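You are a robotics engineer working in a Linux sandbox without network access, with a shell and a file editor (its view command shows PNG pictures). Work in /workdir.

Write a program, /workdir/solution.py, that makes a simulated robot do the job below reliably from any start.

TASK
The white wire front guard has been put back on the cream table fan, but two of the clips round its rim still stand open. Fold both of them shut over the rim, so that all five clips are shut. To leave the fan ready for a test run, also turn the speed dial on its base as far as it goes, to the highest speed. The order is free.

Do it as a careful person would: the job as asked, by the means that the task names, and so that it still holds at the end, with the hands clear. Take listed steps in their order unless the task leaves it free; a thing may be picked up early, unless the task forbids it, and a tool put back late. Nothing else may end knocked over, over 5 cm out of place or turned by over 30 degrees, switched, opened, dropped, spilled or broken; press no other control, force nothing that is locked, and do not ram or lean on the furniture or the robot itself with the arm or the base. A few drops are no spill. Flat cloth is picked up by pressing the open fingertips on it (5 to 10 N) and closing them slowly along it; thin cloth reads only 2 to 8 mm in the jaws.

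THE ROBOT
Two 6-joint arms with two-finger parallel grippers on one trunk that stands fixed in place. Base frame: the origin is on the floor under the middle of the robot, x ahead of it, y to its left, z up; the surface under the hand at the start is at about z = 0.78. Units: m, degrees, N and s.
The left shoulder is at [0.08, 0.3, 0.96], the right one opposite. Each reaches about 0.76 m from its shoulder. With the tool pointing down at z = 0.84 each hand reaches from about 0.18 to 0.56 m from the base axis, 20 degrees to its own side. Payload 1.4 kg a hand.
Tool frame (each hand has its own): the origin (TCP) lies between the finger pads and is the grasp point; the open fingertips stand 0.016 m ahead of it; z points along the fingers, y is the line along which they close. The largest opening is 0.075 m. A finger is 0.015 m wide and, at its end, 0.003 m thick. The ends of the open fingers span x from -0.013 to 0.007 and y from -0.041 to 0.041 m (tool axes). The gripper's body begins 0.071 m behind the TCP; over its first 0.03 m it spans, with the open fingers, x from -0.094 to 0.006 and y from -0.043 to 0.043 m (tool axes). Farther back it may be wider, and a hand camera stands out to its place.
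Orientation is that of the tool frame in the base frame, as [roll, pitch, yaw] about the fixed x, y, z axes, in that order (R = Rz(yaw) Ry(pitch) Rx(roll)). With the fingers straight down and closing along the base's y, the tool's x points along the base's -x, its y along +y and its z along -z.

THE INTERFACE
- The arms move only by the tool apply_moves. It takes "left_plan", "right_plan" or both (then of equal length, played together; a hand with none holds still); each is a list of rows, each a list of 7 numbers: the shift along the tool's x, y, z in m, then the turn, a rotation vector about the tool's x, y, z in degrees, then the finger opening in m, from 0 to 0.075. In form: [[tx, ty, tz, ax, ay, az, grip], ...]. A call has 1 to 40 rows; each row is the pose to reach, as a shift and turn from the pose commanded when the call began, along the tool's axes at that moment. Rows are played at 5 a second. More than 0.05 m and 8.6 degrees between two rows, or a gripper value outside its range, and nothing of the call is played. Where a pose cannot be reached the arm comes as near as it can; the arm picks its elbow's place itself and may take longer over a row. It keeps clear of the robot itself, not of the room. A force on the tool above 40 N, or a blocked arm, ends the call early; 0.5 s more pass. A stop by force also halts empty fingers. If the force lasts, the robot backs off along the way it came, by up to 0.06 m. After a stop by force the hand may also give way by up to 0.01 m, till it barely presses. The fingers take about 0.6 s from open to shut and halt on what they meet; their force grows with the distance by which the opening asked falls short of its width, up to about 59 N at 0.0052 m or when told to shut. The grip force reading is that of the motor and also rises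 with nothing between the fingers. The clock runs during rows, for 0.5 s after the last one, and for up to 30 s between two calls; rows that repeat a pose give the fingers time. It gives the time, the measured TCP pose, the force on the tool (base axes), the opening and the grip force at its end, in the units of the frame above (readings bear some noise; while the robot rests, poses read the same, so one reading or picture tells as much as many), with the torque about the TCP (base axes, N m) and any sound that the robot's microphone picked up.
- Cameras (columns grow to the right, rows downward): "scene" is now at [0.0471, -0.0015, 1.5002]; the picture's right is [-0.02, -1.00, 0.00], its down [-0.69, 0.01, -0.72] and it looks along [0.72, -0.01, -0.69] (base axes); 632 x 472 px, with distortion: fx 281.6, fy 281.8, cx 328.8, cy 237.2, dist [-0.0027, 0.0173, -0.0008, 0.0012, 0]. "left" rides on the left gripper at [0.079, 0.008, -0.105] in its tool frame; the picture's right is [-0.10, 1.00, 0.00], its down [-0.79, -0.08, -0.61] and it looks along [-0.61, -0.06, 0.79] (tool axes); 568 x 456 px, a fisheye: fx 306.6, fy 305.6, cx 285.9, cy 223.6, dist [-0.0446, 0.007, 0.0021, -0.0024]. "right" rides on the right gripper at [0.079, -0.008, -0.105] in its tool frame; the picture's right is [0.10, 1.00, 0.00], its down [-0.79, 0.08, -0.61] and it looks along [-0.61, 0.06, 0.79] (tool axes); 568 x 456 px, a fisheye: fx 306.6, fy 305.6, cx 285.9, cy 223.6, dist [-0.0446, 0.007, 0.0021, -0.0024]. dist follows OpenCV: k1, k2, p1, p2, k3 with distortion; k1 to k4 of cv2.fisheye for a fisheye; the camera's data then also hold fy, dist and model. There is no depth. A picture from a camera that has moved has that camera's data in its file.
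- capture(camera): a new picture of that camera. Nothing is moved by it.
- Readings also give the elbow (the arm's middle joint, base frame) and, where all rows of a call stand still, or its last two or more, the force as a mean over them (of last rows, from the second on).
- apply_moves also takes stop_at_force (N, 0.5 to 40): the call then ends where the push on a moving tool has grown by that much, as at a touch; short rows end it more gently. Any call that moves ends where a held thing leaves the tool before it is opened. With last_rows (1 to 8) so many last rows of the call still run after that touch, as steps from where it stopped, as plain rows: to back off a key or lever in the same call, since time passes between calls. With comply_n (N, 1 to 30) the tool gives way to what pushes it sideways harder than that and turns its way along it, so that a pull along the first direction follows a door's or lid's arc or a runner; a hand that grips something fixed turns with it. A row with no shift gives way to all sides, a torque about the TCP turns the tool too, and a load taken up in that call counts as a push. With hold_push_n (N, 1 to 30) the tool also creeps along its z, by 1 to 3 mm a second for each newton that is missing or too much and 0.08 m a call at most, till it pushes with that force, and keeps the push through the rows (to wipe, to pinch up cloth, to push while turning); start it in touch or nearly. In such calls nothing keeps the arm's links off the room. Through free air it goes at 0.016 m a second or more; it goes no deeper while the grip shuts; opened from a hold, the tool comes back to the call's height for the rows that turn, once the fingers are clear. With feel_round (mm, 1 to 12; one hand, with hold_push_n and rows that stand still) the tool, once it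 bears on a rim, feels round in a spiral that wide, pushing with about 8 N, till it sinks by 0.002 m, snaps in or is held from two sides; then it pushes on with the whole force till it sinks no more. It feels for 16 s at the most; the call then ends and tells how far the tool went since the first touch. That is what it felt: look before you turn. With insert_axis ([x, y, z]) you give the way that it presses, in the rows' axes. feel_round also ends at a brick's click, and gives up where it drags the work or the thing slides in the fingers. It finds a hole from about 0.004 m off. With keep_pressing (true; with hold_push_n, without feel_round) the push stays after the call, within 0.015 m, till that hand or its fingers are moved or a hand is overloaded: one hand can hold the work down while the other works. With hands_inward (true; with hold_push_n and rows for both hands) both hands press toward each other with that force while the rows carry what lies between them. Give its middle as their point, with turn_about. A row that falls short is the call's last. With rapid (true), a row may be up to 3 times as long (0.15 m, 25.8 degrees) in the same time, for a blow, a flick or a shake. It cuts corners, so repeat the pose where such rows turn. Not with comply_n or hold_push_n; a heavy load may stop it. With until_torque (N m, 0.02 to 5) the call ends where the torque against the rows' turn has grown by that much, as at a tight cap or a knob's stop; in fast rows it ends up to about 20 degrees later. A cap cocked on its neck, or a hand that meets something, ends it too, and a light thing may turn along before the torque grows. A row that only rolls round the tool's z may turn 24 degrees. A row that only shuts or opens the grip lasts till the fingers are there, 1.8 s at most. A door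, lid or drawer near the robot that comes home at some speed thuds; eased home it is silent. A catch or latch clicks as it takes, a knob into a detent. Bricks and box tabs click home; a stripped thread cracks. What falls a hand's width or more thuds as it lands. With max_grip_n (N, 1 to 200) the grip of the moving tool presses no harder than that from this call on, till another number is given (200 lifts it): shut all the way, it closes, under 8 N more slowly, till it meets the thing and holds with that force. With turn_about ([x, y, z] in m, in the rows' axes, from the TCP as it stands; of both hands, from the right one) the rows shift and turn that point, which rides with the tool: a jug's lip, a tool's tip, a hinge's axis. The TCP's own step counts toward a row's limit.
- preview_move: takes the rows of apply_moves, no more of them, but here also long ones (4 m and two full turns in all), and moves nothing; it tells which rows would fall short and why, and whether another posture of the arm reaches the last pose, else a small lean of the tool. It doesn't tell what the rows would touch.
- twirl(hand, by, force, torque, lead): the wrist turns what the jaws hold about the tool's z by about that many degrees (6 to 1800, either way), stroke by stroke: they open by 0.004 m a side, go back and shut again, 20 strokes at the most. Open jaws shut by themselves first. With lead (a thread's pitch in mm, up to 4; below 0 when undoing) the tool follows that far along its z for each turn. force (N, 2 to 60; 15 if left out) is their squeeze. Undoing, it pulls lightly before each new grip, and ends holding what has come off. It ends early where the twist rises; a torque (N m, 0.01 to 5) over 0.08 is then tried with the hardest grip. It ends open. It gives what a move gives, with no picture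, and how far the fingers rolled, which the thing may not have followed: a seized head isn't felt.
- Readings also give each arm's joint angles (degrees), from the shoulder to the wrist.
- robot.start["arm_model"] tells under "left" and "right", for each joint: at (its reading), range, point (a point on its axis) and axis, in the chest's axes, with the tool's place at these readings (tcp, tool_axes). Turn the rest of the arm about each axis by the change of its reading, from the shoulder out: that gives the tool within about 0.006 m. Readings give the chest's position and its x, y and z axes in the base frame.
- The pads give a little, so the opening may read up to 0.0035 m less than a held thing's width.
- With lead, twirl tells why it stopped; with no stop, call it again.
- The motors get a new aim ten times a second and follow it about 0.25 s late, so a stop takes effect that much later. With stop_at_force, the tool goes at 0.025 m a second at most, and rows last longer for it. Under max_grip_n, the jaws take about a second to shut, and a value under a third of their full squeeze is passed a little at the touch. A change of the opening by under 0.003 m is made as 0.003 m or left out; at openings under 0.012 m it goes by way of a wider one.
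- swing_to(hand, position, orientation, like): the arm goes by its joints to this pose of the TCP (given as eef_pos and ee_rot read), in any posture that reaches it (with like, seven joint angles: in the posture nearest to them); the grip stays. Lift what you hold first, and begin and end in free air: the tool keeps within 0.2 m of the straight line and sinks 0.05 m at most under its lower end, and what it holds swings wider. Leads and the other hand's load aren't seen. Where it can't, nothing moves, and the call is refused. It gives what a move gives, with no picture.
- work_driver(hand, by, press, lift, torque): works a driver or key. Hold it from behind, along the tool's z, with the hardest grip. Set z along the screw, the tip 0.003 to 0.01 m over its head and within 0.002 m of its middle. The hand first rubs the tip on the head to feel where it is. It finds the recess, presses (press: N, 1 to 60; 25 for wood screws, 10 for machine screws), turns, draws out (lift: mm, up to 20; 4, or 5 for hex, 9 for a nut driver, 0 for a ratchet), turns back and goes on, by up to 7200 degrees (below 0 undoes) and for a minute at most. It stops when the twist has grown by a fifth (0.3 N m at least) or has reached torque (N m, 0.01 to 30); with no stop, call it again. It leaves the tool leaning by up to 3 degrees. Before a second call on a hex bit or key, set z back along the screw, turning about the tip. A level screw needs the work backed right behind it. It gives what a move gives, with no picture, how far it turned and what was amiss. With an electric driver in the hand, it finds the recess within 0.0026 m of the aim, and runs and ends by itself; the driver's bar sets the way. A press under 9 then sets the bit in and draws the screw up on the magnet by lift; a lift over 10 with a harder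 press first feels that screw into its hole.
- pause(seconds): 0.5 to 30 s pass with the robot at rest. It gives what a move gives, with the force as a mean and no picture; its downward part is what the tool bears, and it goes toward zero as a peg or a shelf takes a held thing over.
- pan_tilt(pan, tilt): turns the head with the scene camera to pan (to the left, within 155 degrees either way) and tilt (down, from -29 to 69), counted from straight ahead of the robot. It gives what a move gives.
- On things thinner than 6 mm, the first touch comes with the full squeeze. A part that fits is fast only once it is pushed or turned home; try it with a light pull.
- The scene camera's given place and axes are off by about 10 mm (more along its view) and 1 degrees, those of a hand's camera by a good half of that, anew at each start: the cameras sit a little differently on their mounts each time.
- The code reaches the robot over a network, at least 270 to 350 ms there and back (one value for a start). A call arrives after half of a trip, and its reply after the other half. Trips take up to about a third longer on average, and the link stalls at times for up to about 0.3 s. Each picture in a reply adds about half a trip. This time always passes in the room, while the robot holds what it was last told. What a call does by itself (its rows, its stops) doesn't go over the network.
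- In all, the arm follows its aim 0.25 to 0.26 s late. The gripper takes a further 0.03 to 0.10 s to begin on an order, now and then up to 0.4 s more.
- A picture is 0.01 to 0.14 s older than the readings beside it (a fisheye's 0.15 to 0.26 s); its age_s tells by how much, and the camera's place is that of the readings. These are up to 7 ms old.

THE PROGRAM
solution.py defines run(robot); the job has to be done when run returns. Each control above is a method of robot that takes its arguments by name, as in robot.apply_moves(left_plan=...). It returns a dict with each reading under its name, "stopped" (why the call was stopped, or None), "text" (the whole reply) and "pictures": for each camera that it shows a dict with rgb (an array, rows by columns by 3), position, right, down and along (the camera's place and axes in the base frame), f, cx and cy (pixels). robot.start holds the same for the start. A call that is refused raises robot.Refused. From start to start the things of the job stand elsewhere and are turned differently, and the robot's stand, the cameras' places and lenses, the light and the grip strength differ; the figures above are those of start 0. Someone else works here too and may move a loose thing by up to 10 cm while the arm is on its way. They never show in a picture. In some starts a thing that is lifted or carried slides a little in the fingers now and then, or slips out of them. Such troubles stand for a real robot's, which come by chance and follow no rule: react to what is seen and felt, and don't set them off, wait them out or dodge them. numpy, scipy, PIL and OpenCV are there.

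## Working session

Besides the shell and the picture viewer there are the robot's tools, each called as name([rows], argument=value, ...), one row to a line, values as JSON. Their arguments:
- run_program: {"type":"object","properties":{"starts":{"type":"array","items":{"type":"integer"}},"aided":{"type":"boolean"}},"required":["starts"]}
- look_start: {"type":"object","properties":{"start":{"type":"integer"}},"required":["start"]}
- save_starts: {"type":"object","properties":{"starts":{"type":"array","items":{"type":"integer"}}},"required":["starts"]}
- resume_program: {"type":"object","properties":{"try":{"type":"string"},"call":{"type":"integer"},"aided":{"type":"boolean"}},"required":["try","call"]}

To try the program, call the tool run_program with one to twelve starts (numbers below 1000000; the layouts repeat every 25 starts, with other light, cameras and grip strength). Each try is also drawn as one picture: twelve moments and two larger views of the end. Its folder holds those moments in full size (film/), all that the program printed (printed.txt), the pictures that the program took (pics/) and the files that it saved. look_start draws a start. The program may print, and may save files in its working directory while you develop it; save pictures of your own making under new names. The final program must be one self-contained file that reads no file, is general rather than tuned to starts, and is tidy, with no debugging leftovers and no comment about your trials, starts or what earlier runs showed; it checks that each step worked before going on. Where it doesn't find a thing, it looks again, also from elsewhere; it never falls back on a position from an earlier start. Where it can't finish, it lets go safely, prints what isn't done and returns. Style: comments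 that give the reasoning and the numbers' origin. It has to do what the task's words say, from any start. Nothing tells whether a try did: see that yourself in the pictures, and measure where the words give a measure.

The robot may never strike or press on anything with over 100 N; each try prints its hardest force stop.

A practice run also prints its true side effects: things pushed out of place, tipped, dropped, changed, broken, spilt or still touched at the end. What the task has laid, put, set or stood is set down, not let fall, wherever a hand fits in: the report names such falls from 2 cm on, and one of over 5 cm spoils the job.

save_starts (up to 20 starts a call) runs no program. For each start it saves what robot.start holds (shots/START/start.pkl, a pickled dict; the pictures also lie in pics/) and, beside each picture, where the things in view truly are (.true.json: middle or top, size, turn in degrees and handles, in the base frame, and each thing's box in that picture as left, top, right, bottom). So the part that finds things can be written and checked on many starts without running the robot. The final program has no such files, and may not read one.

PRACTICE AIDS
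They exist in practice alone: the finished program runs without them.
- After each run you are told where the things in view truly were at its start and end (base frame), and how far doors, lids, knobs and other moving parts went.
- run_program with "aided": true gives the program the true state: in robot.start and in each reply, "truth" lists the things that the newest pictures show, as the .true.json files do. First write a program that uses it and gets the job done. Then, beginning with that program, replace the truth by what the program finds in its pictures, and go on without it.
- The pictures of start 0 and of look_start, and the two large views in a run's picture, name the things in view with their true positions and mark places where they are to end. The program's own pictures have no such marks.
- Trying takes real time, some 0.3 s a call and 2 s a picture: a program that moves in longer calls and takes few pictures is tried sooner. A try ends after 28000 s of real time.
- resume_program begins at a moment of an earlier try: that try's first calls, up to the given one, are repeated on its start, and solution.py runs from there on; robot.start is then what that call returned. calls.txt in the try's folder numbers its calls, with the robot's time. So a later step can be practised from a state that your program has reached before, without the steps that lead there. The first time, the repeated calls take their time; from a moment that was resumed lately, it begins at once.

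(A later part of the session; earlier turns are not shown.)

View /workdir/v/a.png

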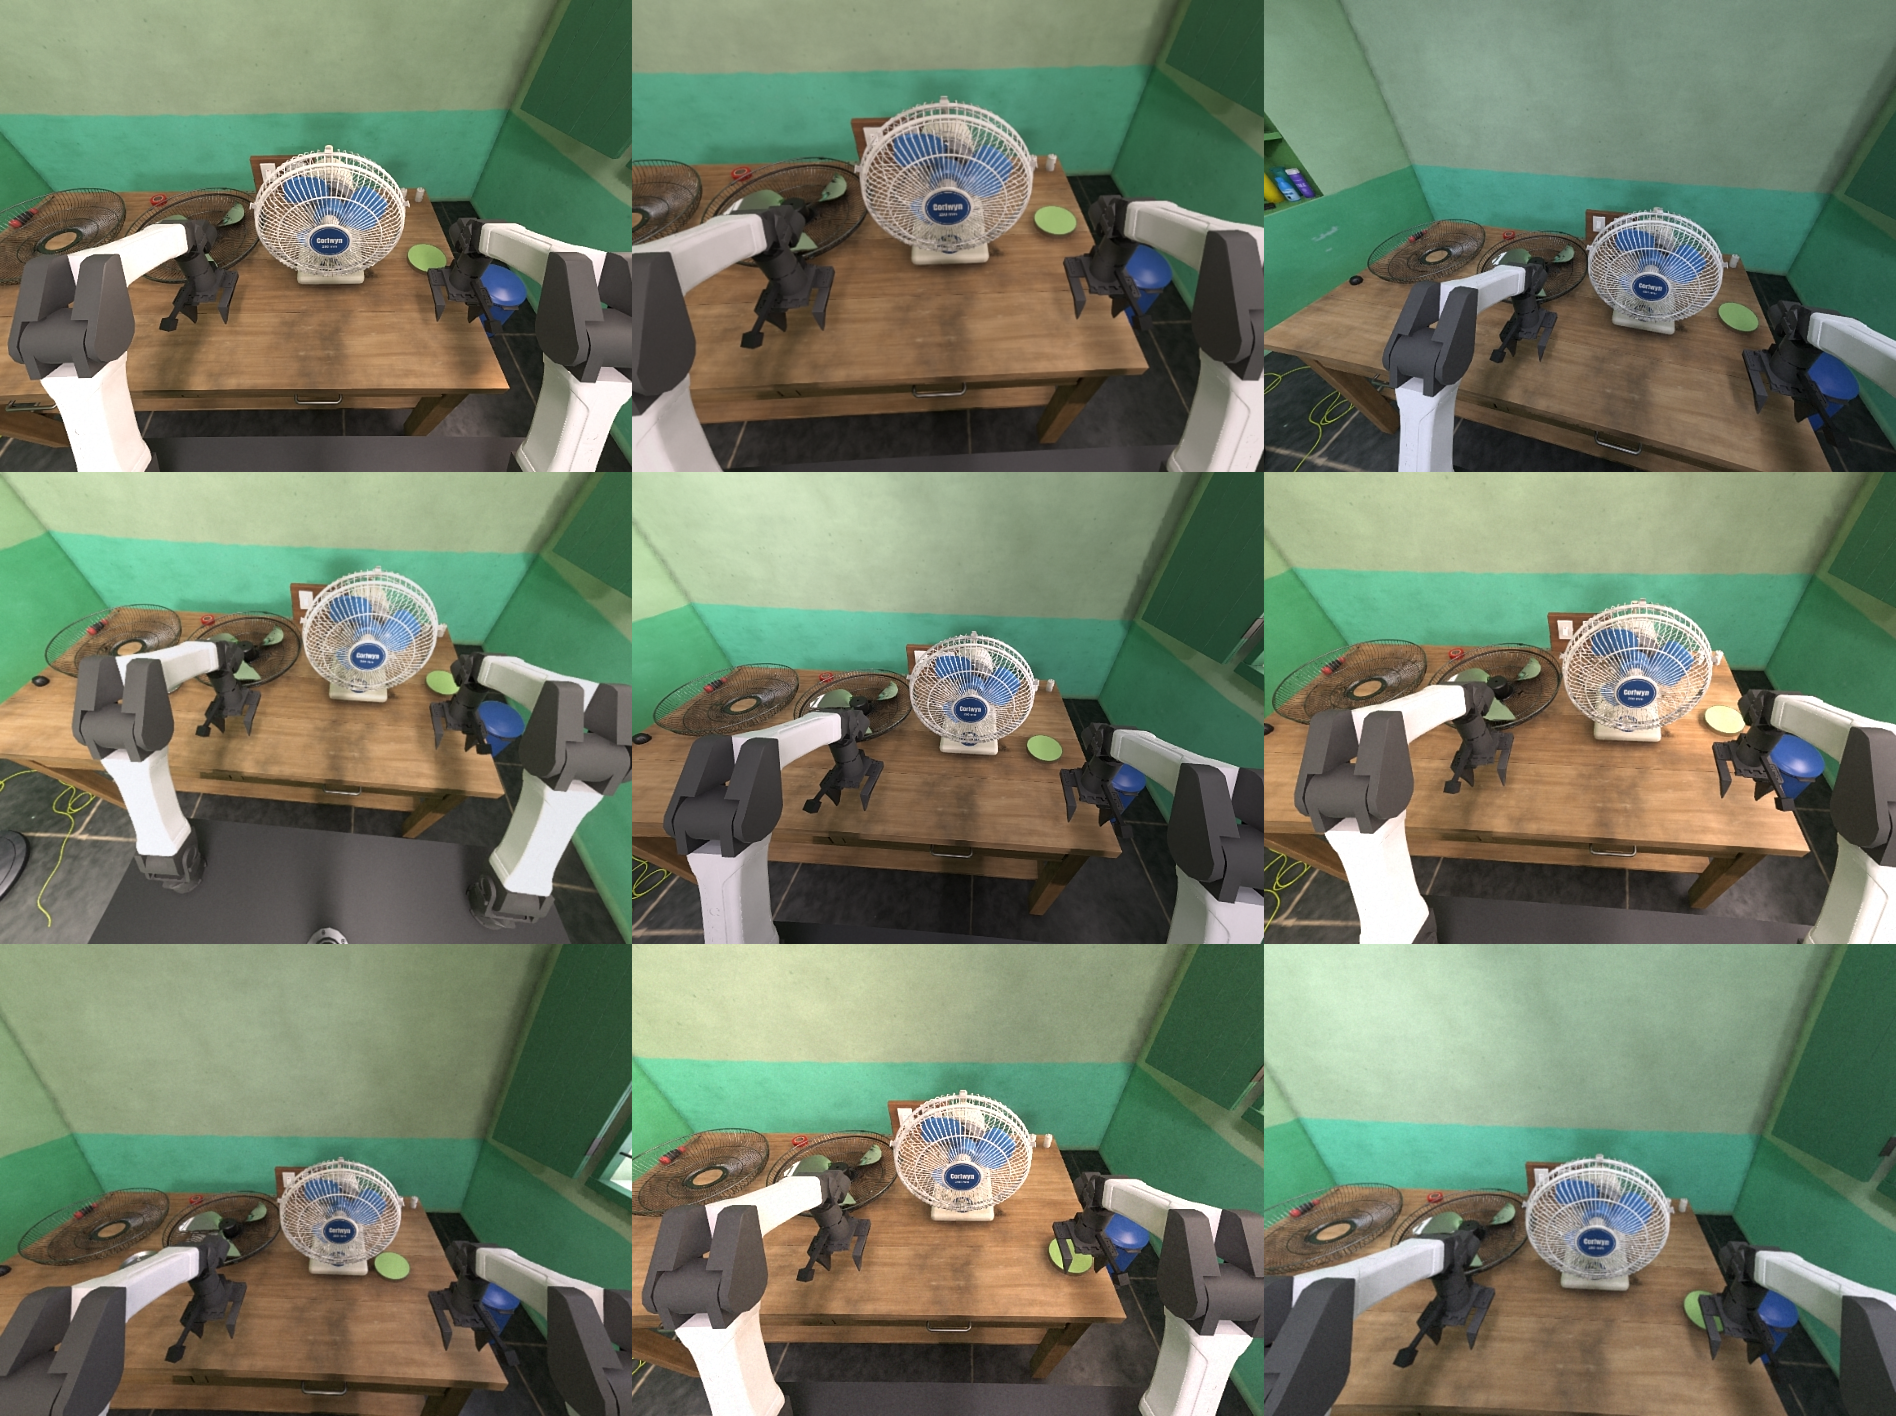

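View /workdir/v/c.png

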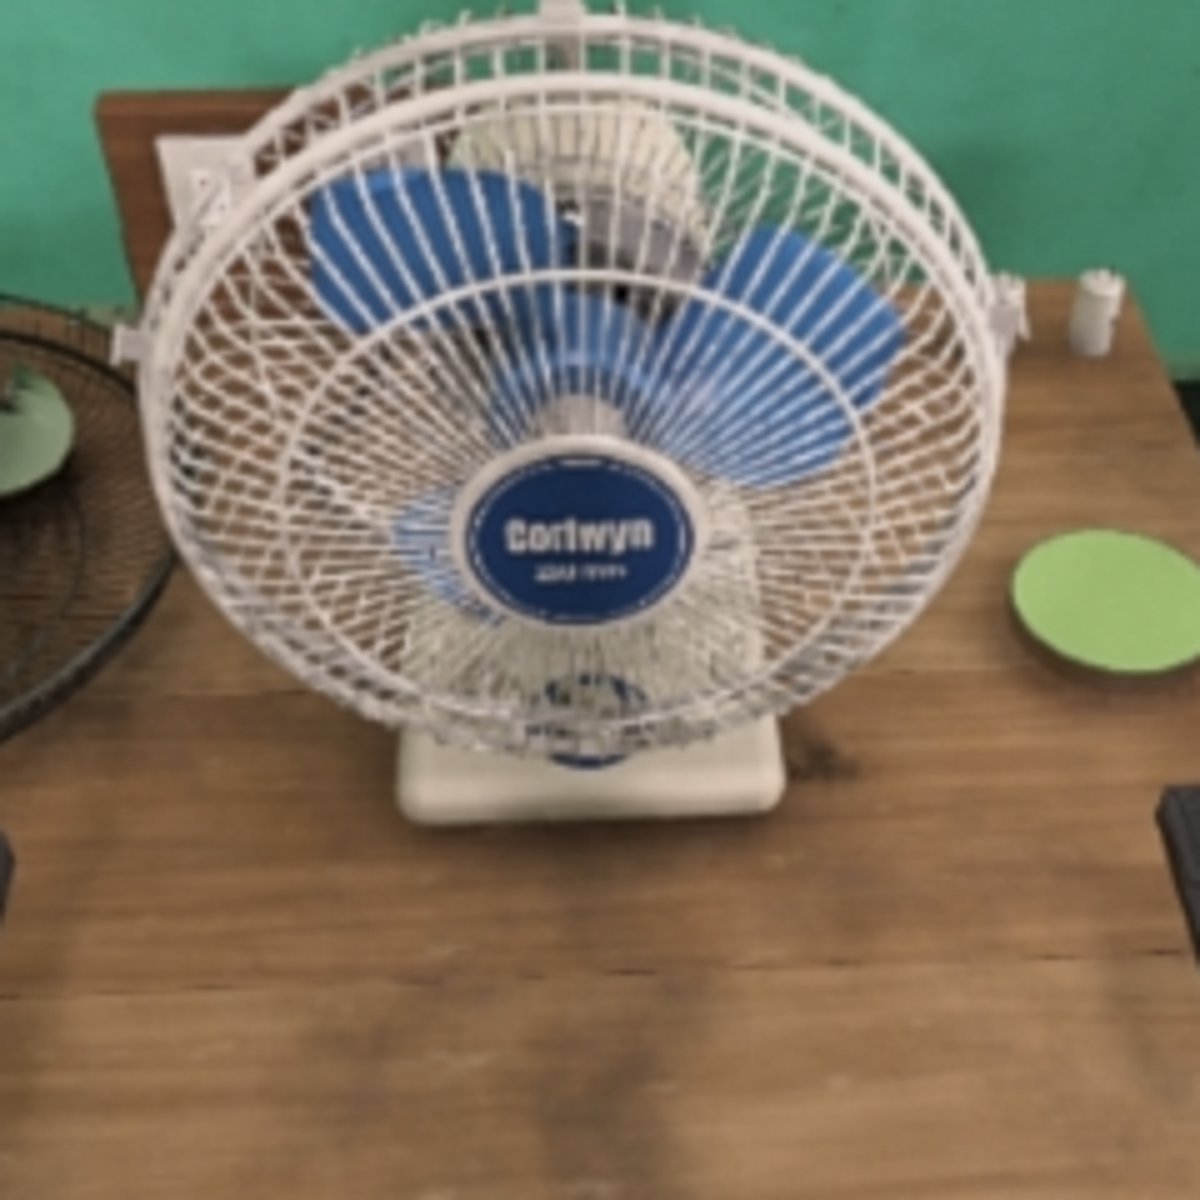

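```bash
cd /workdir; cat > kin.py <<'E'
import numpy as np
from scipy.spatial.transform import Rotation as Rot
from scipy.optimize import least_squares
def rv(v): return Rot.from_rotvec(v).as_matrix()
def unit(v): v=np.asarray(v,float); return v/np.linalg.norm(v)
def frame(z,x):
    z=unit(z); x=np.asarray(x,float); x=unit(x-z*(x@z)); return np.column_stack([x,np.cross(z,x),z])
def rpy(R): return Rot.from_matrix(R).as_euler('xyz',degrees=True)
def mat(e): return Rot.from_euler('xyz',e,degrees=True).as_matrix()
class Arm:
    def __init__(s,m,chest=(0,0,0.96)):
        s.at=np.array(m['at']); s.rng=np.array(m['range']); s.pt=np.array(m['point'])+chest; s.ax=np.array(m['axis'])
        s.tcp=np.array(m['tcp'])+chest; u,_,vt=np.linalg.svd(np.array(m['tool_axes']).T); s.R=u@vt
        s.idx=[i for i in range(7) if s.rng[i,1]>s.rng[i,0]]
    def fk(s,q,links=False):
        R=np.eye(3); t=np.zeros(3); P=[];A=[]
        for i in s.idx:
            P.append(R@s.pt[i]+t); A.append(R@s.ax[i])
            Ri=rv(unit(s.ax[i])*np.radians(q[i]-s.at[i]))
            t=t+R@(s.pt[i]-Ri@s.pt[i]); R=R@Ri
        if links: return R@s.tcp+t,R@s.R,np.array(P),np.array(A)
        return R@s.tcp+t,R@s.R
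    def ik(s,p,R,q0=None,it=60):
        q=np.array(s.at if q0 is None else q0,float)
        for _ in range(it):
            t,Rq,P,A=s.fk(q,True)
            e=np.r_[p-t,0.2*Rot.from_matrix(R@Rq.T).as_rotvec()]
            if np.linalg.norm(e)<1e-5: break
            J=np.vstack([np.cross(A,t-P).T,0.2*A.T])
            d=J.T@np.linalg.solve(J@J.T+1e-4*np.eye(6),e)
            d*=min(1,0.4/np.abs(d).max())
            q[s.idx]+=np.degrees(d); q=np.clip(q,s.rng[:,0],s.rng[:,1])
        return q,np.linalg.norm(e)
def tool(yaw,pitch,roll):
    """z heading yaw (left +), pitch down; roll 0 = camera below; +90 = camera to the left"""
    y,p=np.radians([yaw,pitch])
    z=np.array([np.cos(y)*np.cos(p),np.sin(y)*np.cos(p),-np.sin(p)])
    x=np.array([-np.cos(y)*np.sin(p),-np.sin(y)*np.sin(p),-np.cos(p)])
    return frame(z,x)@rv([0,0,np.radians(roll)])
E
python3 -c "
from kin import *
import pickle
np.set_printoptions(precision=3,suppress=True)
d=pickle.load(open('shots/0/start.pkl','rb'))
L=Arm(d['arm_model']['left']);Rr=Arm(d['arm_model']['right'])
print(tool(0,0,90))
for p in ([0.615,0,0.83],[0.715,-0.05,0.83],[0.715,0.0,0.83],[0.715,0.05,0.83]):
  for yaw in (20,0,-20,-40,-60,-80):
    for roll in (90,-90):
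      q,e=L.ik(np.array(p),tool(yaw,5,roll)); print(p,yaw,roll,q.round(0),round(e,4))
"
```

```text
[[ 0.  0.  1.]
 [ 1.  0.  0.]
 [-0.  1.  0.]]
[0.615, 0, 0.83] 20 90 [ 44.  85.   0.  49. -32. 153. -80.] 0.0
[0.615, 0, 0.83] 20 -90 [ 39.  69.   0.  86. -55. 149.  98.] 0.0
[0.615, 0, 0.83] 0 90 [ 41.  73.   0.  77. -54. 131. -86.] 0.0
[0.615, 0, 0.83] 0 -90 [ 33.  66.   0.  96. -66. 123.  93.] 0.0
[0.615, 0, 0.83] -20 90 [ 37.  68.   0.  92. -65. 106. -89.] 0.0
[0.615, 0, 0.83] -20 -90 [ 26.  66.   0.  98. -69.  96.  91.] 0.0
[0.615, 0, 0.83] -40 90 [ 30.  65.   0.  98. -69.  80. -91.] 0.0
[0.615, 0, 0.83] -40 -90 [ 19.  68.   0.  91. -63.  69.  88.] 0.0
[0.615, 0, 0.83] -60 90 [ 22.  66.   0.  95. -65.  53. -94.] 0.0
[0.615, 0, 0.83] -60 -90 [ 15.  75.   0.  74. -51.  45.  85.] 0.0
[0.615, 0, 0.83] -80 90 [  17.   70.    0.   84.  -52.   27. -100.] 0.0
[0.615, 0, 0.83] -80 -90 [ 13.  88.   0.  41. -26.  23.  78.] 0.0
[0.715, -0.05, 0.83] 20 90 [ 41.  94.   0.  25. -19. 147. -81.] 0.0761
[0.715, -0.05, 0.83] 20 -90 [ 37. 106.   0.   5. -12. 146.  98.] 0.0085
[0.715, -0.05, 0.83] 0 90 [ 39.  96.   0.  25. -24. 127. -86.] 0.0295
[0.715, -0.05, 0.83] 0 -90 [ 32.  87.   0.  46. -37. 122.  93.] 0.0
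[0.715, -0.05, 0.83] -20 90 [ 35.  92.   0.  36. -32. 105. -89.] 0.0
[0.715, -0.05, 0.83] -20 -90 [ 26.  85.   0.  50. -40.  96.  91.] 0.0
[0.715, -0.05, 0.83] -40 90 [ 29.  85.   0.  50. -40.  79. -91.] 0.0
[0.715, -0.05, 0.83] -40 -90 [ 21.  96.   0.  28. -28.  71.  88.] 0.0
[0.715, -0.05, 0.83] -60 90 [ 23.  88.   0.  44. -35.  53. -94.] 0.0
[0.715, -0.05, 0.83] -60 -90 [ 17. 106.   0.   4. -13.  49.  85.] 0.0381
[0.715, -0.05, 0.83] -80 90 [ 19. 107.   0.   2.  -9.  30. -99.] 0.0167
[0.715, -0.05, 0.83] -80 -90 [ 15. 105.   0.   2.  -6.  29.  80.] 0.0853
[0.715, 0.0, 0.83] 20 90 [ 38.  95.   0.  25. -21. 145. -82.] 0.0481
[0.715, 0.0, 0.83] 20 -90 [ 33.  86.   0.  46. -34. 143.  97.] 0.0
[0.715, 0.0, 0.83] 0 90 [ 35. 100.   0.  18. -22. 125. -86.] 0.0
[0.715, 0.0, 0.83] 0 -90 [ 28.  80.   0.  62. -46. 118.  93.] 0.0
[0.715, 0.0, 0.83] -20 90 [ 30.  82.   0.  57. -44. 100. -89.] 0.0
[0.715, 0.0, 0.83] -20 -90 [ 21.  80.   0.  62. -47.  91.  90.] 0.0
[0.715, 0.0, 0.83] -40 90 [ 24.  79.   0.  64. -48.  75. -91.] 0.0
[0.715, 0.0, 0.83] -40 -90 [ 16.  87.   0.  45. -37.  66.  88.] 0.0
[0.715, 0.0, 0.83] -60 90 [ 18.  82.   0.  56. -42.  49. -94.] 0.0
[0.715, 0.0, 0.83] -60 -90 [ 13. 107.   0.   2. -12.  44.  84.] 0.0257
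[0.715, 0.0, 0.83] -80 90 [  14.  101.    0.   14.  -13.   25. -101.] 0.0013
[0.715, 0.0, 0.83] -80 -90 [ 11. 105.   0.   2.  -5.  25.  78.] 0.0752
[0.715, 0.05, 0.83] 20 90 [ 34. 103.   0.  11. -15. 143. -83.] 0.0247
[0.715, 0.05, 0.83] 20 -90 [ 29.  79.   0.  62. -44. 138.  96.] 0.0
[0.715, 0.05, 0.83] 0 90 [ 31.  85.   0.  51. -40. 121. -87.] 0.0
[0.715, 0.05, 0.83] 0 -90 [ 23.  75.   0.  72. -52. 113.  92.] 0.0
[0.715, 0.05, 0.83] -20 90 [ 26.  77.   0.  69. -51.  96. -89.] 0.0
[0.715, 0.05, 0.83] -20 -90 [ 16.  77.   0.  70. -51.  86.  90.] 0.0
[0.715, 0.05, 0.83] -40 90 [ 20.  75.   0.  73. -53.  70. -92.] 0.0
[0.715, 0.05, 0.83] -40 -90 [ 11.  83.   0.  53. -41.  61.  87.] 0.0
[0.715, 0.05, 0.83] -60 90 [ 14.  79.   0.  64. -45.  44. -95.] 0.0
[0.715, 0.05, 0.83] -60 -90 [  8.  96.   0.  25. -23.  39.  83.] 0.0179
[0.715, 0.05, 0.83] -80 90 [   9.   91.    0.   34.  -20.   20. -104.] 0.0
[0.715, 0.05, 0.83] -80 -90 [  7. 105.   0.   2.  -3.  21.  76.] 0.0684
```

```bash
cd /workdir; cat > lib.py <<'E'
import pickle
LOG=[]
class Hand:
    def __init__(s,robot,side):
        s.r=robot; s.side=side; s.last=robot.start
        s.arm=Arm(robot.start['arm_model'][side]) if 'arm_model' in robot.start else None
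        s.p,s.R=s.read(); s.grip=0.075
    def read(s): return np.array(s.last[s.side+'_eef_pos']),mat(s.last[s.side+'_ee_rot'])
    def show(s,tag=''):
        p,R=s.read(); l=s.last; k=s.side
        snd=[x for x in l['text'].split('\n') if 'sound' in x.lower() or 'hear' in x.lower()]
        print(tag,k,'t',l['clock'],'p',p,'err mm',(1000*(p-s.p)).round(1),'rot err',np.degrees(Rot.from_matrix(R@s.R.T).as_rotvec()).round(1),'F',l[k+'_wrist_force'],'T',l[k+'_wrist_torque'],'gap',l[k+'_finger_gap'],l[k+'_gripper_force'],'stop',l['stopped'],snd)
    def swing(s,p,R):
        s.last=s.r.swing_to(hand=s.side,position=[float(x) for x in p],orientation=[float(x) for x in rpy(R)])
        s.p,s.R=np.array(p,float),R; s.show('swing')
    def path(s,way,step=0.03,turn=7,hold=1,**kw):
        rows=[]; p0,R0=s.p,s.R; g=s.grip
        for w in way:
            p1=np.array(w[0],float); R1=w[1] if len(w)>1 and w[1] is not None else R0
            if len(w)>2: g=w[2]
            v=Rot.from_matrix(R0.T@R1).as_rotvec()
            n=max(1,int(np.ceil(max(np.linalg.norm(p1-p0)/step,np.degrees(np.linalg.norm(v))/turn))))
            for i in range(1,n+1):
                p=p0+(p1-p0)*i/n; R=R0@rv(v*i/n)
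                rows.append([float(x) for x in (*(s.R.T@(p-s.p)),*np.degrees(Rot.from_matrix(s.R.T@R).as_rotvec()),g)])
            p0,R0=p1,R1
        rows+=[rows[-1]]*hold
        s.last=s.r.apply_moves(**{s.side+'_plan':rows},**kw)
        s.p,s.R,s.grip=p0,R0,g
        s.show('path')
        if s.last['stopped']: s.p,s.R=s.read()
        return s.last
    def go(s,p=None,R=None,grip=None,**kw):
        return s.path([(s.p if p is None else p,s.R if R is None else R,s.grip if grip is None else grip)],**kw)
def snap(robot,cam,tag=''):
    r=robot.capture(camera=cam)
    LOG.append(dict(tag=tag,cam=cam,pic=r['pictures'][cam],read={k:v for k,v in r.items() if k!='pictures'}))
    pickle.dump(LOG,open('log.pkl','wb'))
    return r
def things(r): return {t['name']:t for t in r.get('truth',[])}
np.set_printoptions(precision=4,suppress=True,linewidth=200)
E
cat > e1.py <<'E'
def run(robot):
    print(type(robot.start['truth']), str(robot.start['truth'])[:300])
    L=Hand(robot,'left'); Rt=Hand(robot,'right')
    D=np.array([0.665,0,0.83])
    R=tool(-20,15,90)
    L.swing(D-0.25*R[:,2]+[0,0,0.01],R)
    print(L.last['text'])
    snap(robot,'left'); snap(robot,'scene')
    # right looks at the left gripper from the side
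    R2=tool(50,10,-90)
    Rt.swing([0.36,-0.17,0.92],R2)
    snap(robot,'right'); snap(robot,'left')
    R=tool(-20,5,90)
    L.go(D-0.15*R[:,2]+[0,0,0.01],R)
    print(L.last['text'],L.last.keys())
    snap(robot,'left'); snap(robot,'right')
    L.go(D-0.07*R[:,2]+[0,0,0.012],R,grip=0.0,step=0.015)
    snap(robot,'left'); snap(robot,'right')
    L.go(D-0.25*R[:,2]+[0,0,0.01],R,grip=0.075)
    Rt.swing([0.40,-0.30,0.95],tool(0,60,0))
    C=np.array([0.586,0.169,1.125])
    R=tool(-10,0,90)
    L.swing([0.42,0.2,1.125],R)
    snap(robot,'left'); snap(robot,'scene')
    L.go([0.54,0.2,1.125],R)
    snap(robot,'left'); 
    L.go([0.55,0.22,1.125],tool(-50,0,90))
    snap(robot,'left'); 
    L.go([0.53,0.22,1.125],tool(-20,20,0))
    snap(robot,'left'); snap(robot,'scene')
E
cat kin.py lib.py e1.py > solution.py
```

```text
(no output)
```

run_program(starts=[1], aided=true)

```text
start 1: the program crashed; ended at 3 s after 4 calls; force stops 0; side effects: none; picture: runs/003_start1/film.png
truly, at the start (base frame, m): second table fan guard clip middle [0.586, 0.169, 1.125], turned to 100.0 degrees (shut 0.0, open 100.0); fifth table fan guard clip middle [0.586, -0.169, 1.125], turned to 100.0 degrees (shut 0.0, open 100.0); table fan speed dial middle [0.665, 0.0, 0.825], turned to 0.0 degrees (shut 0.0, open 120.0); second pedestal fan guard clip middle [0.617, 0.357, 0.84], turned to 100.0 degrees (shut 0.0, open 100.0); fourth table fan guard clip middle [0.599, -0.104, 0.927], turned to 0.0 degrees (shut 0.0, open 100.0); third table fan guard clip middle [0.599, 0.104, 0.927], turned to 0.0 degrees (shut 0.0, open 100.0); soap paste tin middle [0.766, -0.32, 0.79], turned 0.0 degrees; table fan front guard middle [0.561, 0.0, 1.07], turned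 -90.0 degrees; spares drawer middle [0.544, 0.037, 0.647], slid to 0.0 (shut 0.0, open 0.36); table fan rotor nut middle [0.581, 0.0, 1.07], turned -90.0 degrees; table fan guard screw middle [0.666, 0.056, 1.07], turned -90.0 degrees; table fan rotor middle [0.621, -0.015, 1.059], turned -90.0 degrees; table fan guard screw middle [0.666, 0.0, 1.014], turned -90.0 degrees; third pedestal fan guard clip middle [0.657, 0.637, 0.84], turned to 100.0 degrees (shut 0.0, open 100.0); table fan rear guard middle [0.631, 0.0, 1.07], turned -90.0 degrees
truly, at the end (base frame, m): second table fan guard clip middle [0.586, 0.169, 1.125], turned to 100.0 degrees (shut 0.0, open 100.0); fifth table fan guard clip middle [0.586, -0.169, 1.125], turned to 100.0 degrees (shut 0.0, open 100.0); table fan speed dial middle [0.665, 0.0, 0.825], turned to 0.0 degrees (shut 0.0, open 120.0); third table fan guard clip middle [0.599, 0.104, 0.927], turned to 0.0 degrees (shut 0.0, open 100.0); table fan front guard middle [0.561, 0.0, 1.07], turned -90.0 degrees; table fan rotor nut middle [0.581, 0.0, 1.07], turned -90.0 degrees; fourth table fan guard clip middle [0.599, -0.104, 0.927], turned to 0.0 degrees (shut 0.0, open 100.0); table fan rotor middle [0.621, -0.015, 1.059], turned -90.0 degrees; table fan guard screw middle [0.666, 0.0, 1.014], turned -90.0 degrees; table fan rear guard middle [0.631, 0.0, 1.07], turned -90.0 degrees; table fan guard screw middle [0.666, 0.056, 1.07], turned -90.0 degrees; spares drawer middle [0.544, 0.037, 0.647], slid to 0.0 (shut 0.0, open 0.36); table fan guard screw middle [0.666, 0.0, 1.126], turned -90.0 degrees; second pedestal fan guard clip middle [0.617, 0.357, 0.84], turned to 100.0 degrees (shut 0.0, open 100.0); table fan middle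 [0.745, 0.0, 0.894], turned 0.0 degrees; table fan motor middle [0.733, 0.0, 1.063], turned to 0.0 degrees (shut 0.0, open 42.0)
truly, parts that move: second table fan guard clip turns from 0 (shut) to 100 (open) degrees: 100 at the start, 100 to 100 on the way, 100 at the end; fifth table fan guard clip turns from 0 (shut) to 100 (open) degrees: 100 at the start, 100 to 100 on the way, 100 at the end; table fan speed dial turns from 0 (shut) to 120 (open) degrees: 0 at the start, 0 to 0 on the way, 0 at the end; second pedestal fan guard clip turns from 0 (shut) to 100 (open) degrees: 100 at the start, 100 to 100 on the way, 100 at the end; fourth table fan guard clip turns from 0 (shut) to 100 (open) degrees: 0 at the start, 0 to 0 on the way, 0 at the end; third table fan guard clip turns from 0 (shut) to 100 (open) degrees: 0 at the start, 0 to 0 on the way, 0 at the end; spares drawer slides from 0 (shut) to 360 (open) mm: 0 at the start, 0 to 0 on the way, 0 at the end; third pedestal fan guard clip turns from 0 (shut) to 100 (open) degrees: 100 at the start, 100 to 100 on the way, 100 at the end
<class 'list'> [{'name': 'second table fan guard clip', 'centre': [0.586, 0.169, 1.125], 'handles': [[0.582, 0.173, 1.126]], 'moves': 'turns', 'axis': [0.0, -0.31, 0.95], 'pivot': [0.592, 0.164, 1.123], 'now': 100.0, 'shut_open': [0.0, 100.0]}, {'name': 'fifth table fan guard clip', 'centre': [0.586, -0.169, 1.125
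swing left t 1.7 p [0.439  0.0806 0.9011] err mm [ 0.9 -2.  -3.6] rot err [-0.3  0.6 -0.3] F [2.4, -2.1, -1.9] T [0.04, 0.09, 0.01] gap 0.075 0.1 stop None []
clock: 1.7
left_eef_pos: [0.439, 0.0806, 0.9011]
left_ee_rot: [105.5, 0.5, 69.7]
left_wrist_force: [2.4, -2.1, -1.9]
left_wrist_torque: [0.04, 0.09, 0.01]
left_finger_gap: 0.075
left_gripper_force: 0.1
left_joint angles: [43.8, 24.4, 0.0, 147.0, -64.5, 112.5, -82.9]
left_elbow: [0.153, 0.2109, 1.2]
right_eef_pos: [0.3966, -0.3012, 0.8841]
right_ee_rot: [179.6, 0.0, 180.0]
right_wrist_force: [-0.3, 0.0, 0.2]
right_wrist_torque: [0.01, -0.04, -0.02]
right_finger_gap: 0.075
right_gripper_force: 0.0
right_joint angles: [-0.4, 26.7, 0.0, 93.4, 59.8, 89.6, -0.3]
right_elbow: [0.1989, -0.3011, 1.1961]
chest position: [-0.0, -0.0001, 0.96]
chest axes: [[1.0, 0.0, 0.0], [0.0, 1.0, 0.0], [0.0, 0.0, 1.0]]
head pan, tilt: [-2.3, 46.0]
Traceback (most recent call last):
  File "solution.py", line 91, in run
    Rt.swing([0.36,-0.17,0.92],R2)
    ~~~~~~~~^^^^^^^^^^^^^^^^^^^^^^
  File "solution.py", line 53, in swing
    s.last=s.r.swing_to(hand=s.side,position=[float(x) for x in p],orientation=[float(x) for x in rpy(R)])
           ~~~~~~~~~~~~^^^^^^^^^^^^^^^^^^^^^^^^^^^^^^^^^^^^^^^^^^^^^^^^^^^^^^^^^^^^^^^^^^^^^^^^^^^^^^^^^^^
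Refused: it found no way there; nothing moved
```

```bash
cd /workdir; python3 -c "
from kin import *
import pickle
np.set_printoptions(precision=3,suppress=True)
d=pickle.load(open('shots/0/start.pkl','rb'))
L=Arm(d['arm_model']['left']);Rr=Arm(d['arm_model']['right'])
for p,a in (([0.36,-0.17,0.92],(50,10,-90)),([0.45,-0.17,0.9],(50,10,-90)),([0.45,-0.17,0.9],(70,15,-90)),([0.45,-0.15,0.9],(90,50,0)),([0.45,-0.15,0.9],(70,50,0))):
  q,e=Rr.ik(np.array(p),tool(*a)); print(p,a,q.round(0),round(e,4))
for p,a in (([0.42,0.2,1.125],(-10,0,90)),([0.54,0.2,1.125],(-10,0,90)),([0.55,0.22,1.125],(-50,0,90)),([0.53,0.22,1.125],(-20,20,0))):
  q,e=L.ik(np.array(p),tool(*a)); print(p,a,q.round(0),round(e,4))
"
sed -i 's/R2=tool(50,10,-90)/R2=tool(90,50,0)/; s/\[0.36,-0.17,0.92\]/[0.45,-0.15,0.9]/' e1.py; cat kin.py lib.py e1.py > solution.py; grep -h -o '{"name": "table fan\( motor\)\?",[^}]*}' shots/*/pics/*.true.json | sort | uniq | head -5; ls runs/*
```

```text
[0.36, -0.17, 0.92] (50, 10, -90) [ 12.  13.   0. 175. -88.  52. -98.] 0.0217
[0.45, -0.17, 0.9] (50, 10, -90) [  7.  27.   0. 157. -81.  48. -99.] 0.0
[0.45, -0.17, 0.9] (70, 15, -90) [  -1.   20.    0.  144.  -34.   24. -118.] 0.032
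[0.45, -0.15, 0.9] (90, 50, 0) [ 11.  28.   0.  91.  52.  51. -76.] 0.0
[0.45, -0.15, 0.9] (70, 50, 0) [ 13.  19.   0. 105.  32.  57. -50.] 0.0
[0.42, 0.2, 1.125] (-10, 0, 90) [ 31. -26.   0. 146. -31. 111. -90.] 0.0
[0.54, 0.2, 1.125] (-10, 0, 90) [ 20.   1.   0. 126. -37. 100. -90.] 0.0
[0.55, 0.22, 1.125] (-50, 0, 90) [ -3.   5.   0. 122. -37.  37. -90.] 0.0
[0.53, 0.22, 1.125] (-20, 20, 0) [ 5. -0.  0. 98. 13. 76. -5.] 0.0
{"name": "table fan", "centre": [0.745, -0.05, 0.894], "size": [0.26, 0.21, 0.227], "yaw": 0.0, "tilt": 0, "foot_top_z": [0.78, 1.007], "box": [29, 306, 170, 486]}
{"name": "table fan", "centre": [0.745, -0.05, 0.894], "size": [0.26, 0.21, 0.227], "yaw": 0.0, "tilt": 0, "foot_top_z": [0.78, 1.007], "box": [329, 177, 387, 230]}
{"name": "table fan", "centre": [0.745, -0.05, 0.894], "size": [0.26, 0.21, 0.227], "yaw": 0.0, "tilt": 0, "foot_top_z": [0.78, 1.007], "box": [375, 318, 519, 504]}
calls.txt
film
film.png
log.pkl
pics
printed.txt
solution.py
```

run_program(starts=[1], aided=true)

```text
start 1: the program ran to its end; ended at 28 s after 24 calls; force stops 0; side effects: none; picture: runs/004_start1/film.png
truly, at the start (base frame, m): second table fan guard clip middle [0.586, 0.169, 1.125], turned to 100.0 degrees (shut 0.0, open 100.0); fifth table fan guard clip middle [0.586, -0.169, 1.125], turned to 100.0 degrees (shut 0.0, open 100.0); table fan speed dial middle [0.665, 0.0, 0.825], turned to 0.0 degrees (shut 0.0, open 120.0); second pedestal fan guard clip middle [0.617, 0.357, 0.84], turned to 100.0 degrees (shut 0.0, open 100.0); fourth table fan guard clip middle [0.599, -0.104, 0.927], turned to 0.0 degrees (shut 0.0, open 100.0); third table fan guard clip middle [0.599, 0.104, 0.927], turned to 0.0 degrees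 (shut 0.0, open 100.0); soap paste tin middle [0.766, -0.32, 0.79], turned 0.0 degrees; table fan front guard middle [0.561, 0.0, 1.07], turned -90.0 degrees; spares drawer middle [0.544, 0.037, 0.647], slid to 0.0 (shut 0.0, open 0.36); table fan rotor nut middle [0.581, 0.0, 1.07], turned -90.0 degrees; table fan guard screw middle [0.666, 0.056, 1.07], turned -90.0 degrees; table fan rotor middle [0.621, -0.015, 1.059], turned -90.0 degrees; table fan guard screw middle [0.666, 0.0, 1.014], turned -90.0 degrees; third pedestal fan guard clip middle [0.657, 0.637, 0.84], turned to 100.0 degrees (shut 0.0, open 100.0); table fan rear guard middle [0.631, 0.0, 1.07], turned -90.0 degrees
truly, at the end (base frame, m): second table fan guard clip middle [0.586, 0.169, 1.125], turned to 100.0 degrees (shut 0.0, open 100.0); fifth table fan guard clip middle [0.586, -0.169, 1.125], turned to 100.0 degrees (shut 0.0, open 100.0); table fan speed dial middle [0.665, 0.0, 0.825], turned to 0.0 degrees (shut 0.0, open 120.0); table fan guard screw middle [0.666, 0.056, 1.07], turned -90.0 degrees; table fan front guard middle [0.561, 0.0, 1.07], turned -90.0 degrees; table fan rotor nut middle [0.581, 0.0, 1.07], turned -90.0 degrees; table fan rotor middle [0.621, -0.015, 1.059], turned -90.0 degrees; third table fan guard clip middle [0.599, 0.104, 0.927], turned to 0.0 degrees (shut 0.0, open 100.0); first table fan guard clip middle [0.599, 0.0, 1.247], turned to -0.0 degrees (shut 0.0, open 100.0); table fan rear guard middle [0.631, 0.0, 1.07], turned -90.0 degrees; table fan guard screw middle [0.666, 0.0, 1.126], turned -90.0 degrees; fourth table fan guard clip middle [0.599, -0.104, 0.927], turned to 0.0 degrees (shut 0.0, open 100.0); table fan guard screw middle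 [0.666, 0.0, 1.014], turned -90.0 degrees; table fan motor middle [0.733, 0.0, 1.063], turned to 0.0 degrees (shut 0.0, open 42.0); second pedestal fan guard clip middle [0.617, 0.357, 0.84], turned to 100.0 degrees (shut 0.0, open 100.0); table fan swing knob middle [0.786, 0.0, 1.148], slid to 0.0 (shut 0.0, open 0.01)
truly, parts that move: second table fan guard clip turns from 0 (shut) to 100 (open) degrees: 100 at the start, 100 to 100 on the way, 100 at the end; fifth table fan guard clip turns from 0 (shut) to 100 (open) degrees: 100 at the start, 100 to 100 on the way, 100 at the end; table fan speed dial turns from 0 (shut) to 120 (open) degrees: 0 at the start, 0 to 0 on the way, 0 at the end; second pedestal fan guard clip turns from 0 (shut) to 100 (open) degrees: 100 at the start, 100 to 100 on the way, 100 at the end; fourth table fan guard clip turns from 0 (shut) to 100 (open) degrees: 0 at the start, 0 to 0 on the way, 0 at the end; third table fan guard clip turns from 0 (shut) to 100 (open) degrees: 0 at the start, 0 to 0 on the way, 0 at the end; spares drawer slides from 0 (shut) to 360 (open) mm: 0 at the start, 0 to 0 on the way, 0 at the end; third pedestal fan guard clip turns from 0 (shut) to 100 (open) degrees: 100 at the start, 100 to 100 on the way, 100 at the end
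[-1.6  1.   2.5] rot err [-0.2  0.5  0.3] F [-1.8, 0.1, 3.2] T [0.0, 0.08, 0.02] gap 0.075 0.1 stop None []
clock: 7.0
left_eef_pos: [0.523, 0.0521, 0.8556]
left_ee_rot: [95.4, 0.4, 70.3]
left_wrist_force: [-1.8, 0.1, 3.2]
left_wrist_torque: [0.0, 0.08, 0.02]
left_finger_gap: 0.075
left_gripper_force: 0.1
left_joint angles: [38.7, 52.4, 0.0, 124.9, -81.6, 108.9, -87.8]
left_elbow: [0.239, 0.1568, 1.1211]
right_eef_pos: [0.4483, -0.1516, 0.9012]
right_ee_rot: [-180.0, 39.7, -90.0]
right_wrist_force: [-3.6, -0.4, -1.3]
right_wrist_torque: [-0.07, 0.05, -0.02]
right_finger_gap: 0.075
right_gripper_force: 0.0
right_joint angles: [11.0, 27.0, 0.0, 91.6, 52.2, 51.1, -75.7]
right_elbow: [0.1969, -0.273, 1.195]
left joints allow a turn about the tool's z of: [30.0, -190.0]
chest position: [-0.0, -0.0001, 0.96]
chest axes: [[1.0, 0.0, 0.0], [0.0, 1.0, 0.0], [0.0, 0.0, 1.0]]
head pan, tilt: [-2.3, 46.0] dict_keys(['stopped', 'text', 'clock', 'left_eef_pos', 'left_ee_rot', 'left_wrist_force', 'left_wrist_torque', 'left_finger_gap', 'left_gripper_force', 'left_joint angles', 'left_elbow', 'right_eef_pos', 'right_ee_rot', 'right_wrist_force', 'right_wrist_torque', 'right_finger_gap', 'right_gripper_force', 'right_joint angles', 'right_elbow', "left joints allow a turn about the tool's z of", 'chest position', 'chest axes', 'head pan, tilt', 'truth', 'pictures'])
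path left t 10.2 p [0.597  0.0237 0.8546] err mm [-2.5 -0.2  6.5] rot err [-0.8 -0.5  0.2] F [-5.5, 2.8, 4.4] T [-0.12, -0.04, 0.05] gap 0.0 41.8 stop None []
path left t 12.8 p [0.4929 0.0644 0.8449] err mm [ 61.9 -20.8 -16.9] rot err [ 1.7  1.9 -0.1] F [2.4, -1.6, -2.0] T [0.19, 0.25, -0.09] gap 0.075 0.1 stop None []
swing right t 14.3 p [ 0.4005 -0.2989  0.9478] err mm [ 0.5  1.1 -2.2] rot err [-0.   0.5  0.5] F [6.2, 1.2, 0.8] T [-0.01, -0.02, -0.02] gap 0.075 0.1 stop None []
swing left t 16.2 p [0.4212 0.1974 1.1274] err mm [ 1.2 -2.6  2.4] rot err [-0.8 -0.4 -0.6] F [4.2, -2.2, 0.2] T [-0.05, -0.08, -0.02] gap 0.075 0.0 stop None []
path left t 19.3 p [0.5378 0.2011 1.1209] err mm [-2.2  1.1 -4.1] rot err [ 0.   0.8 -0. ] F [-3.8, 0.6, 0.0] T [-0.02, 0.08, 0.01] gap 0.075 0.1 stop None []
path left t 22.0 p [0.5488 0.2188 1.1245] err mm [-1.2 -1.2 -0.5] rot err [0.  0.3 0.3] F [-3.8, -0.6, -1.7] T [0.01, -0.02, 0.02] gap 0.075 0.0 stop None []
path left t 26.6 p [0.5288 0.2186 1.1253] err mm [-1.2 -1.4  0.3] rot err [ 0.3 -0.2 -0.4] F [-4.3, 0.8, -3.0] T [-0.01, -0.09, -0.06] gap 0.075 0.0 stop None []
```

```bash
cd /workdir; ls runs/004_start1/pics runs/004_start1/film; cat runs/004_start1/calls.txt | cut -c1-150; cat > mont.py <<'E'
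import sys,pickle,numpy as np,cv2
from PIL import Image
def mont(ims,out,cols=3,scale=1.0):
    h=max(i.shape[0] for i in ims); w=max(i.shape[1] for i in ims)
    ims=[np.pad(i,((0,h-i.shape[0]),(0,w-i.shape[1]),(0,0))) for i in ims]
    while len(ims)%cols: ims.append(np.zeros_like(ims[0]))
    g=np.vstack([np.hstack(ims[i:i+cols]) for i in range(0,len(ims),cols)])
    if scale!=1: g=cv2.resize(g,None,fx=scale,fy=scale,interpolation=cv2.INTER_CUBIC if scale>1 else cv2.INTER_AREA)
    Image.fromarray(g).save(out)
if __name__=='__main__':
    L=pickle.load(open(sys.argv[1]+'/log.pkl','rb'))
    idx=[int(i) for i in sys.argv[2].split(',')] if sys.argv[2]!='all' else range(len(L))
    ims=[]
    for i in idx:
        im=L[i]['pic']['rgb'].copy(); cv2.putText(im,f"{i} {L[i]['cam']} {L[i]['tag']}",(5,20),0,0.6,(255,255,0),2); ims.append(im)
    mont(ims,'v/m.png',int(sys.argv[3]) if len(sys.argv)>3 else 3,float(sys.argv[4]) if len(sys.argv)>4 else 1)
E
python3 mont.py runs/004_start1 0,1,2,4,5,6 3
```

```text
runs/004_start1/film:
00_0s.png
01_2s.png
02_2s.png
03_8s.png
04_13s.png
05_13s.png
06_17s.png
07_17s.png
08_22s.png
09_27s.png
10_27s.png
11_28s.png

runs/004_start1/pics:
000_left.json
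000_left.png
000_right.json
000_right.png
000_scene.json
000_scene.png
002_left.json
002_left.png
003_scene.json
003_scene.png
005_right.json
005_right.png
006_left.json
006_left.png
008_left.json
008_left.png
009_right.json
009_right.png
012_left.json
012_left.png
013_right.json
013_right.png
018_left.json
018_left.png
019_scene.json
019_scene.png
021_left.json
021_left.png
023_left.json
023_left.png
026_left.json
026_left.png
027_scene.json
027_scene.png
1 1.7 s swing_to
2 2.0 s capture
3 2.5 s capture
4 4.1 s swing_to
5 4.5 s capture
6 5.0 s capture
7 7.0 s apply_moves
8 7.3 s capture
9 7.8 s capture
10 10.2 s apply_moves
11 10.5 s capture
12 11.0 s capture
13 12.8 s apply_moves
14 14.3 s swing_to
15 16.2 s swing_to
16 16.6 s capture
17 17.1 s capture
18 19.3 s apply_moves
19 19.6 s capture
20 22.0 s apply_moves
21 22.3 s capture
22 26.6 s apply_moves
23 26.9 s capture
24 27.4 s capture
```

View /workdir/v/m.png

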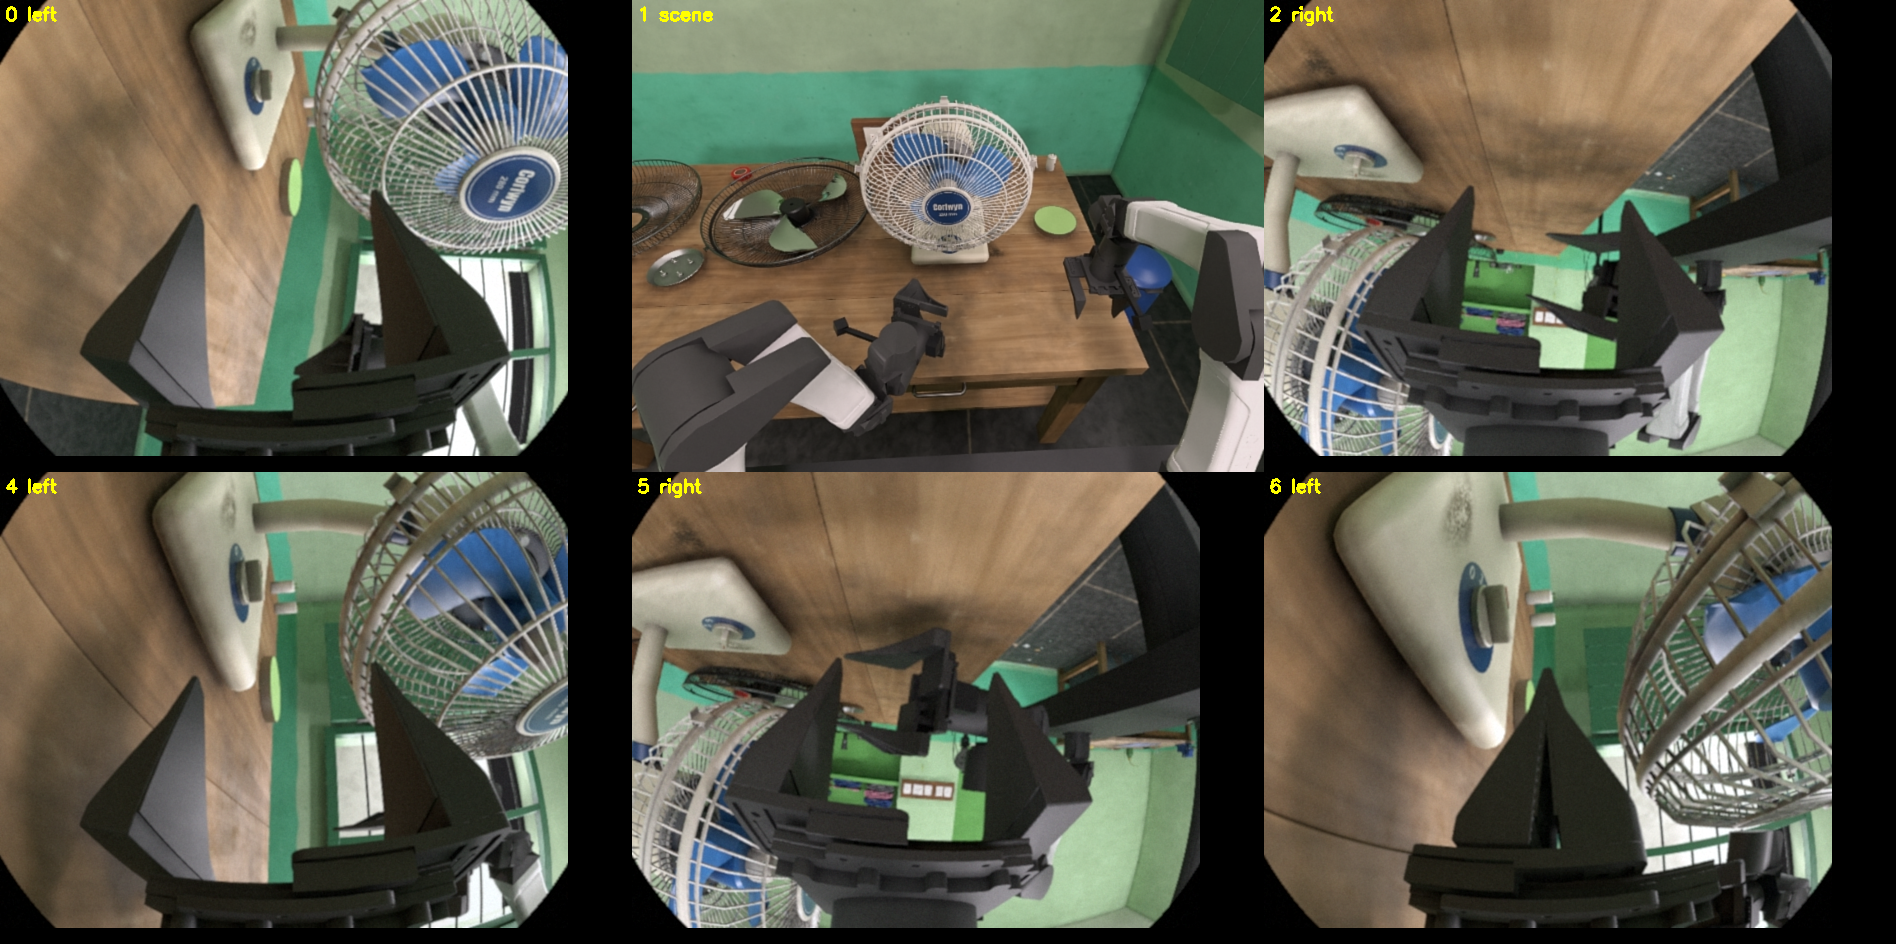

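```bash
cd /workdir; python3 -c "
from mont import *
L=pickle.load(open('runs/004_start1/log.pkl','rb'))
def crop(i,x,y,r,k=0):
    im=L[i]['pic']['rgb']; im=np.pad(im,((r,r),(r,r),(0,0)))[y:y+2*r,x:x+2*r]
    return np.ascontiguousarray(np.rot90(cv2.resize(im,(500,500),interpolation=cv2.INTER_CUBIC),k))
mont([crop(6,225,145,70,1),crop(0,257,85,40,1),crop(5,97,160,40,2)],'v/a.png')
"; python3 mont.py runs/004_start1 8,10,11,12 2
```

```text
(no output)
```

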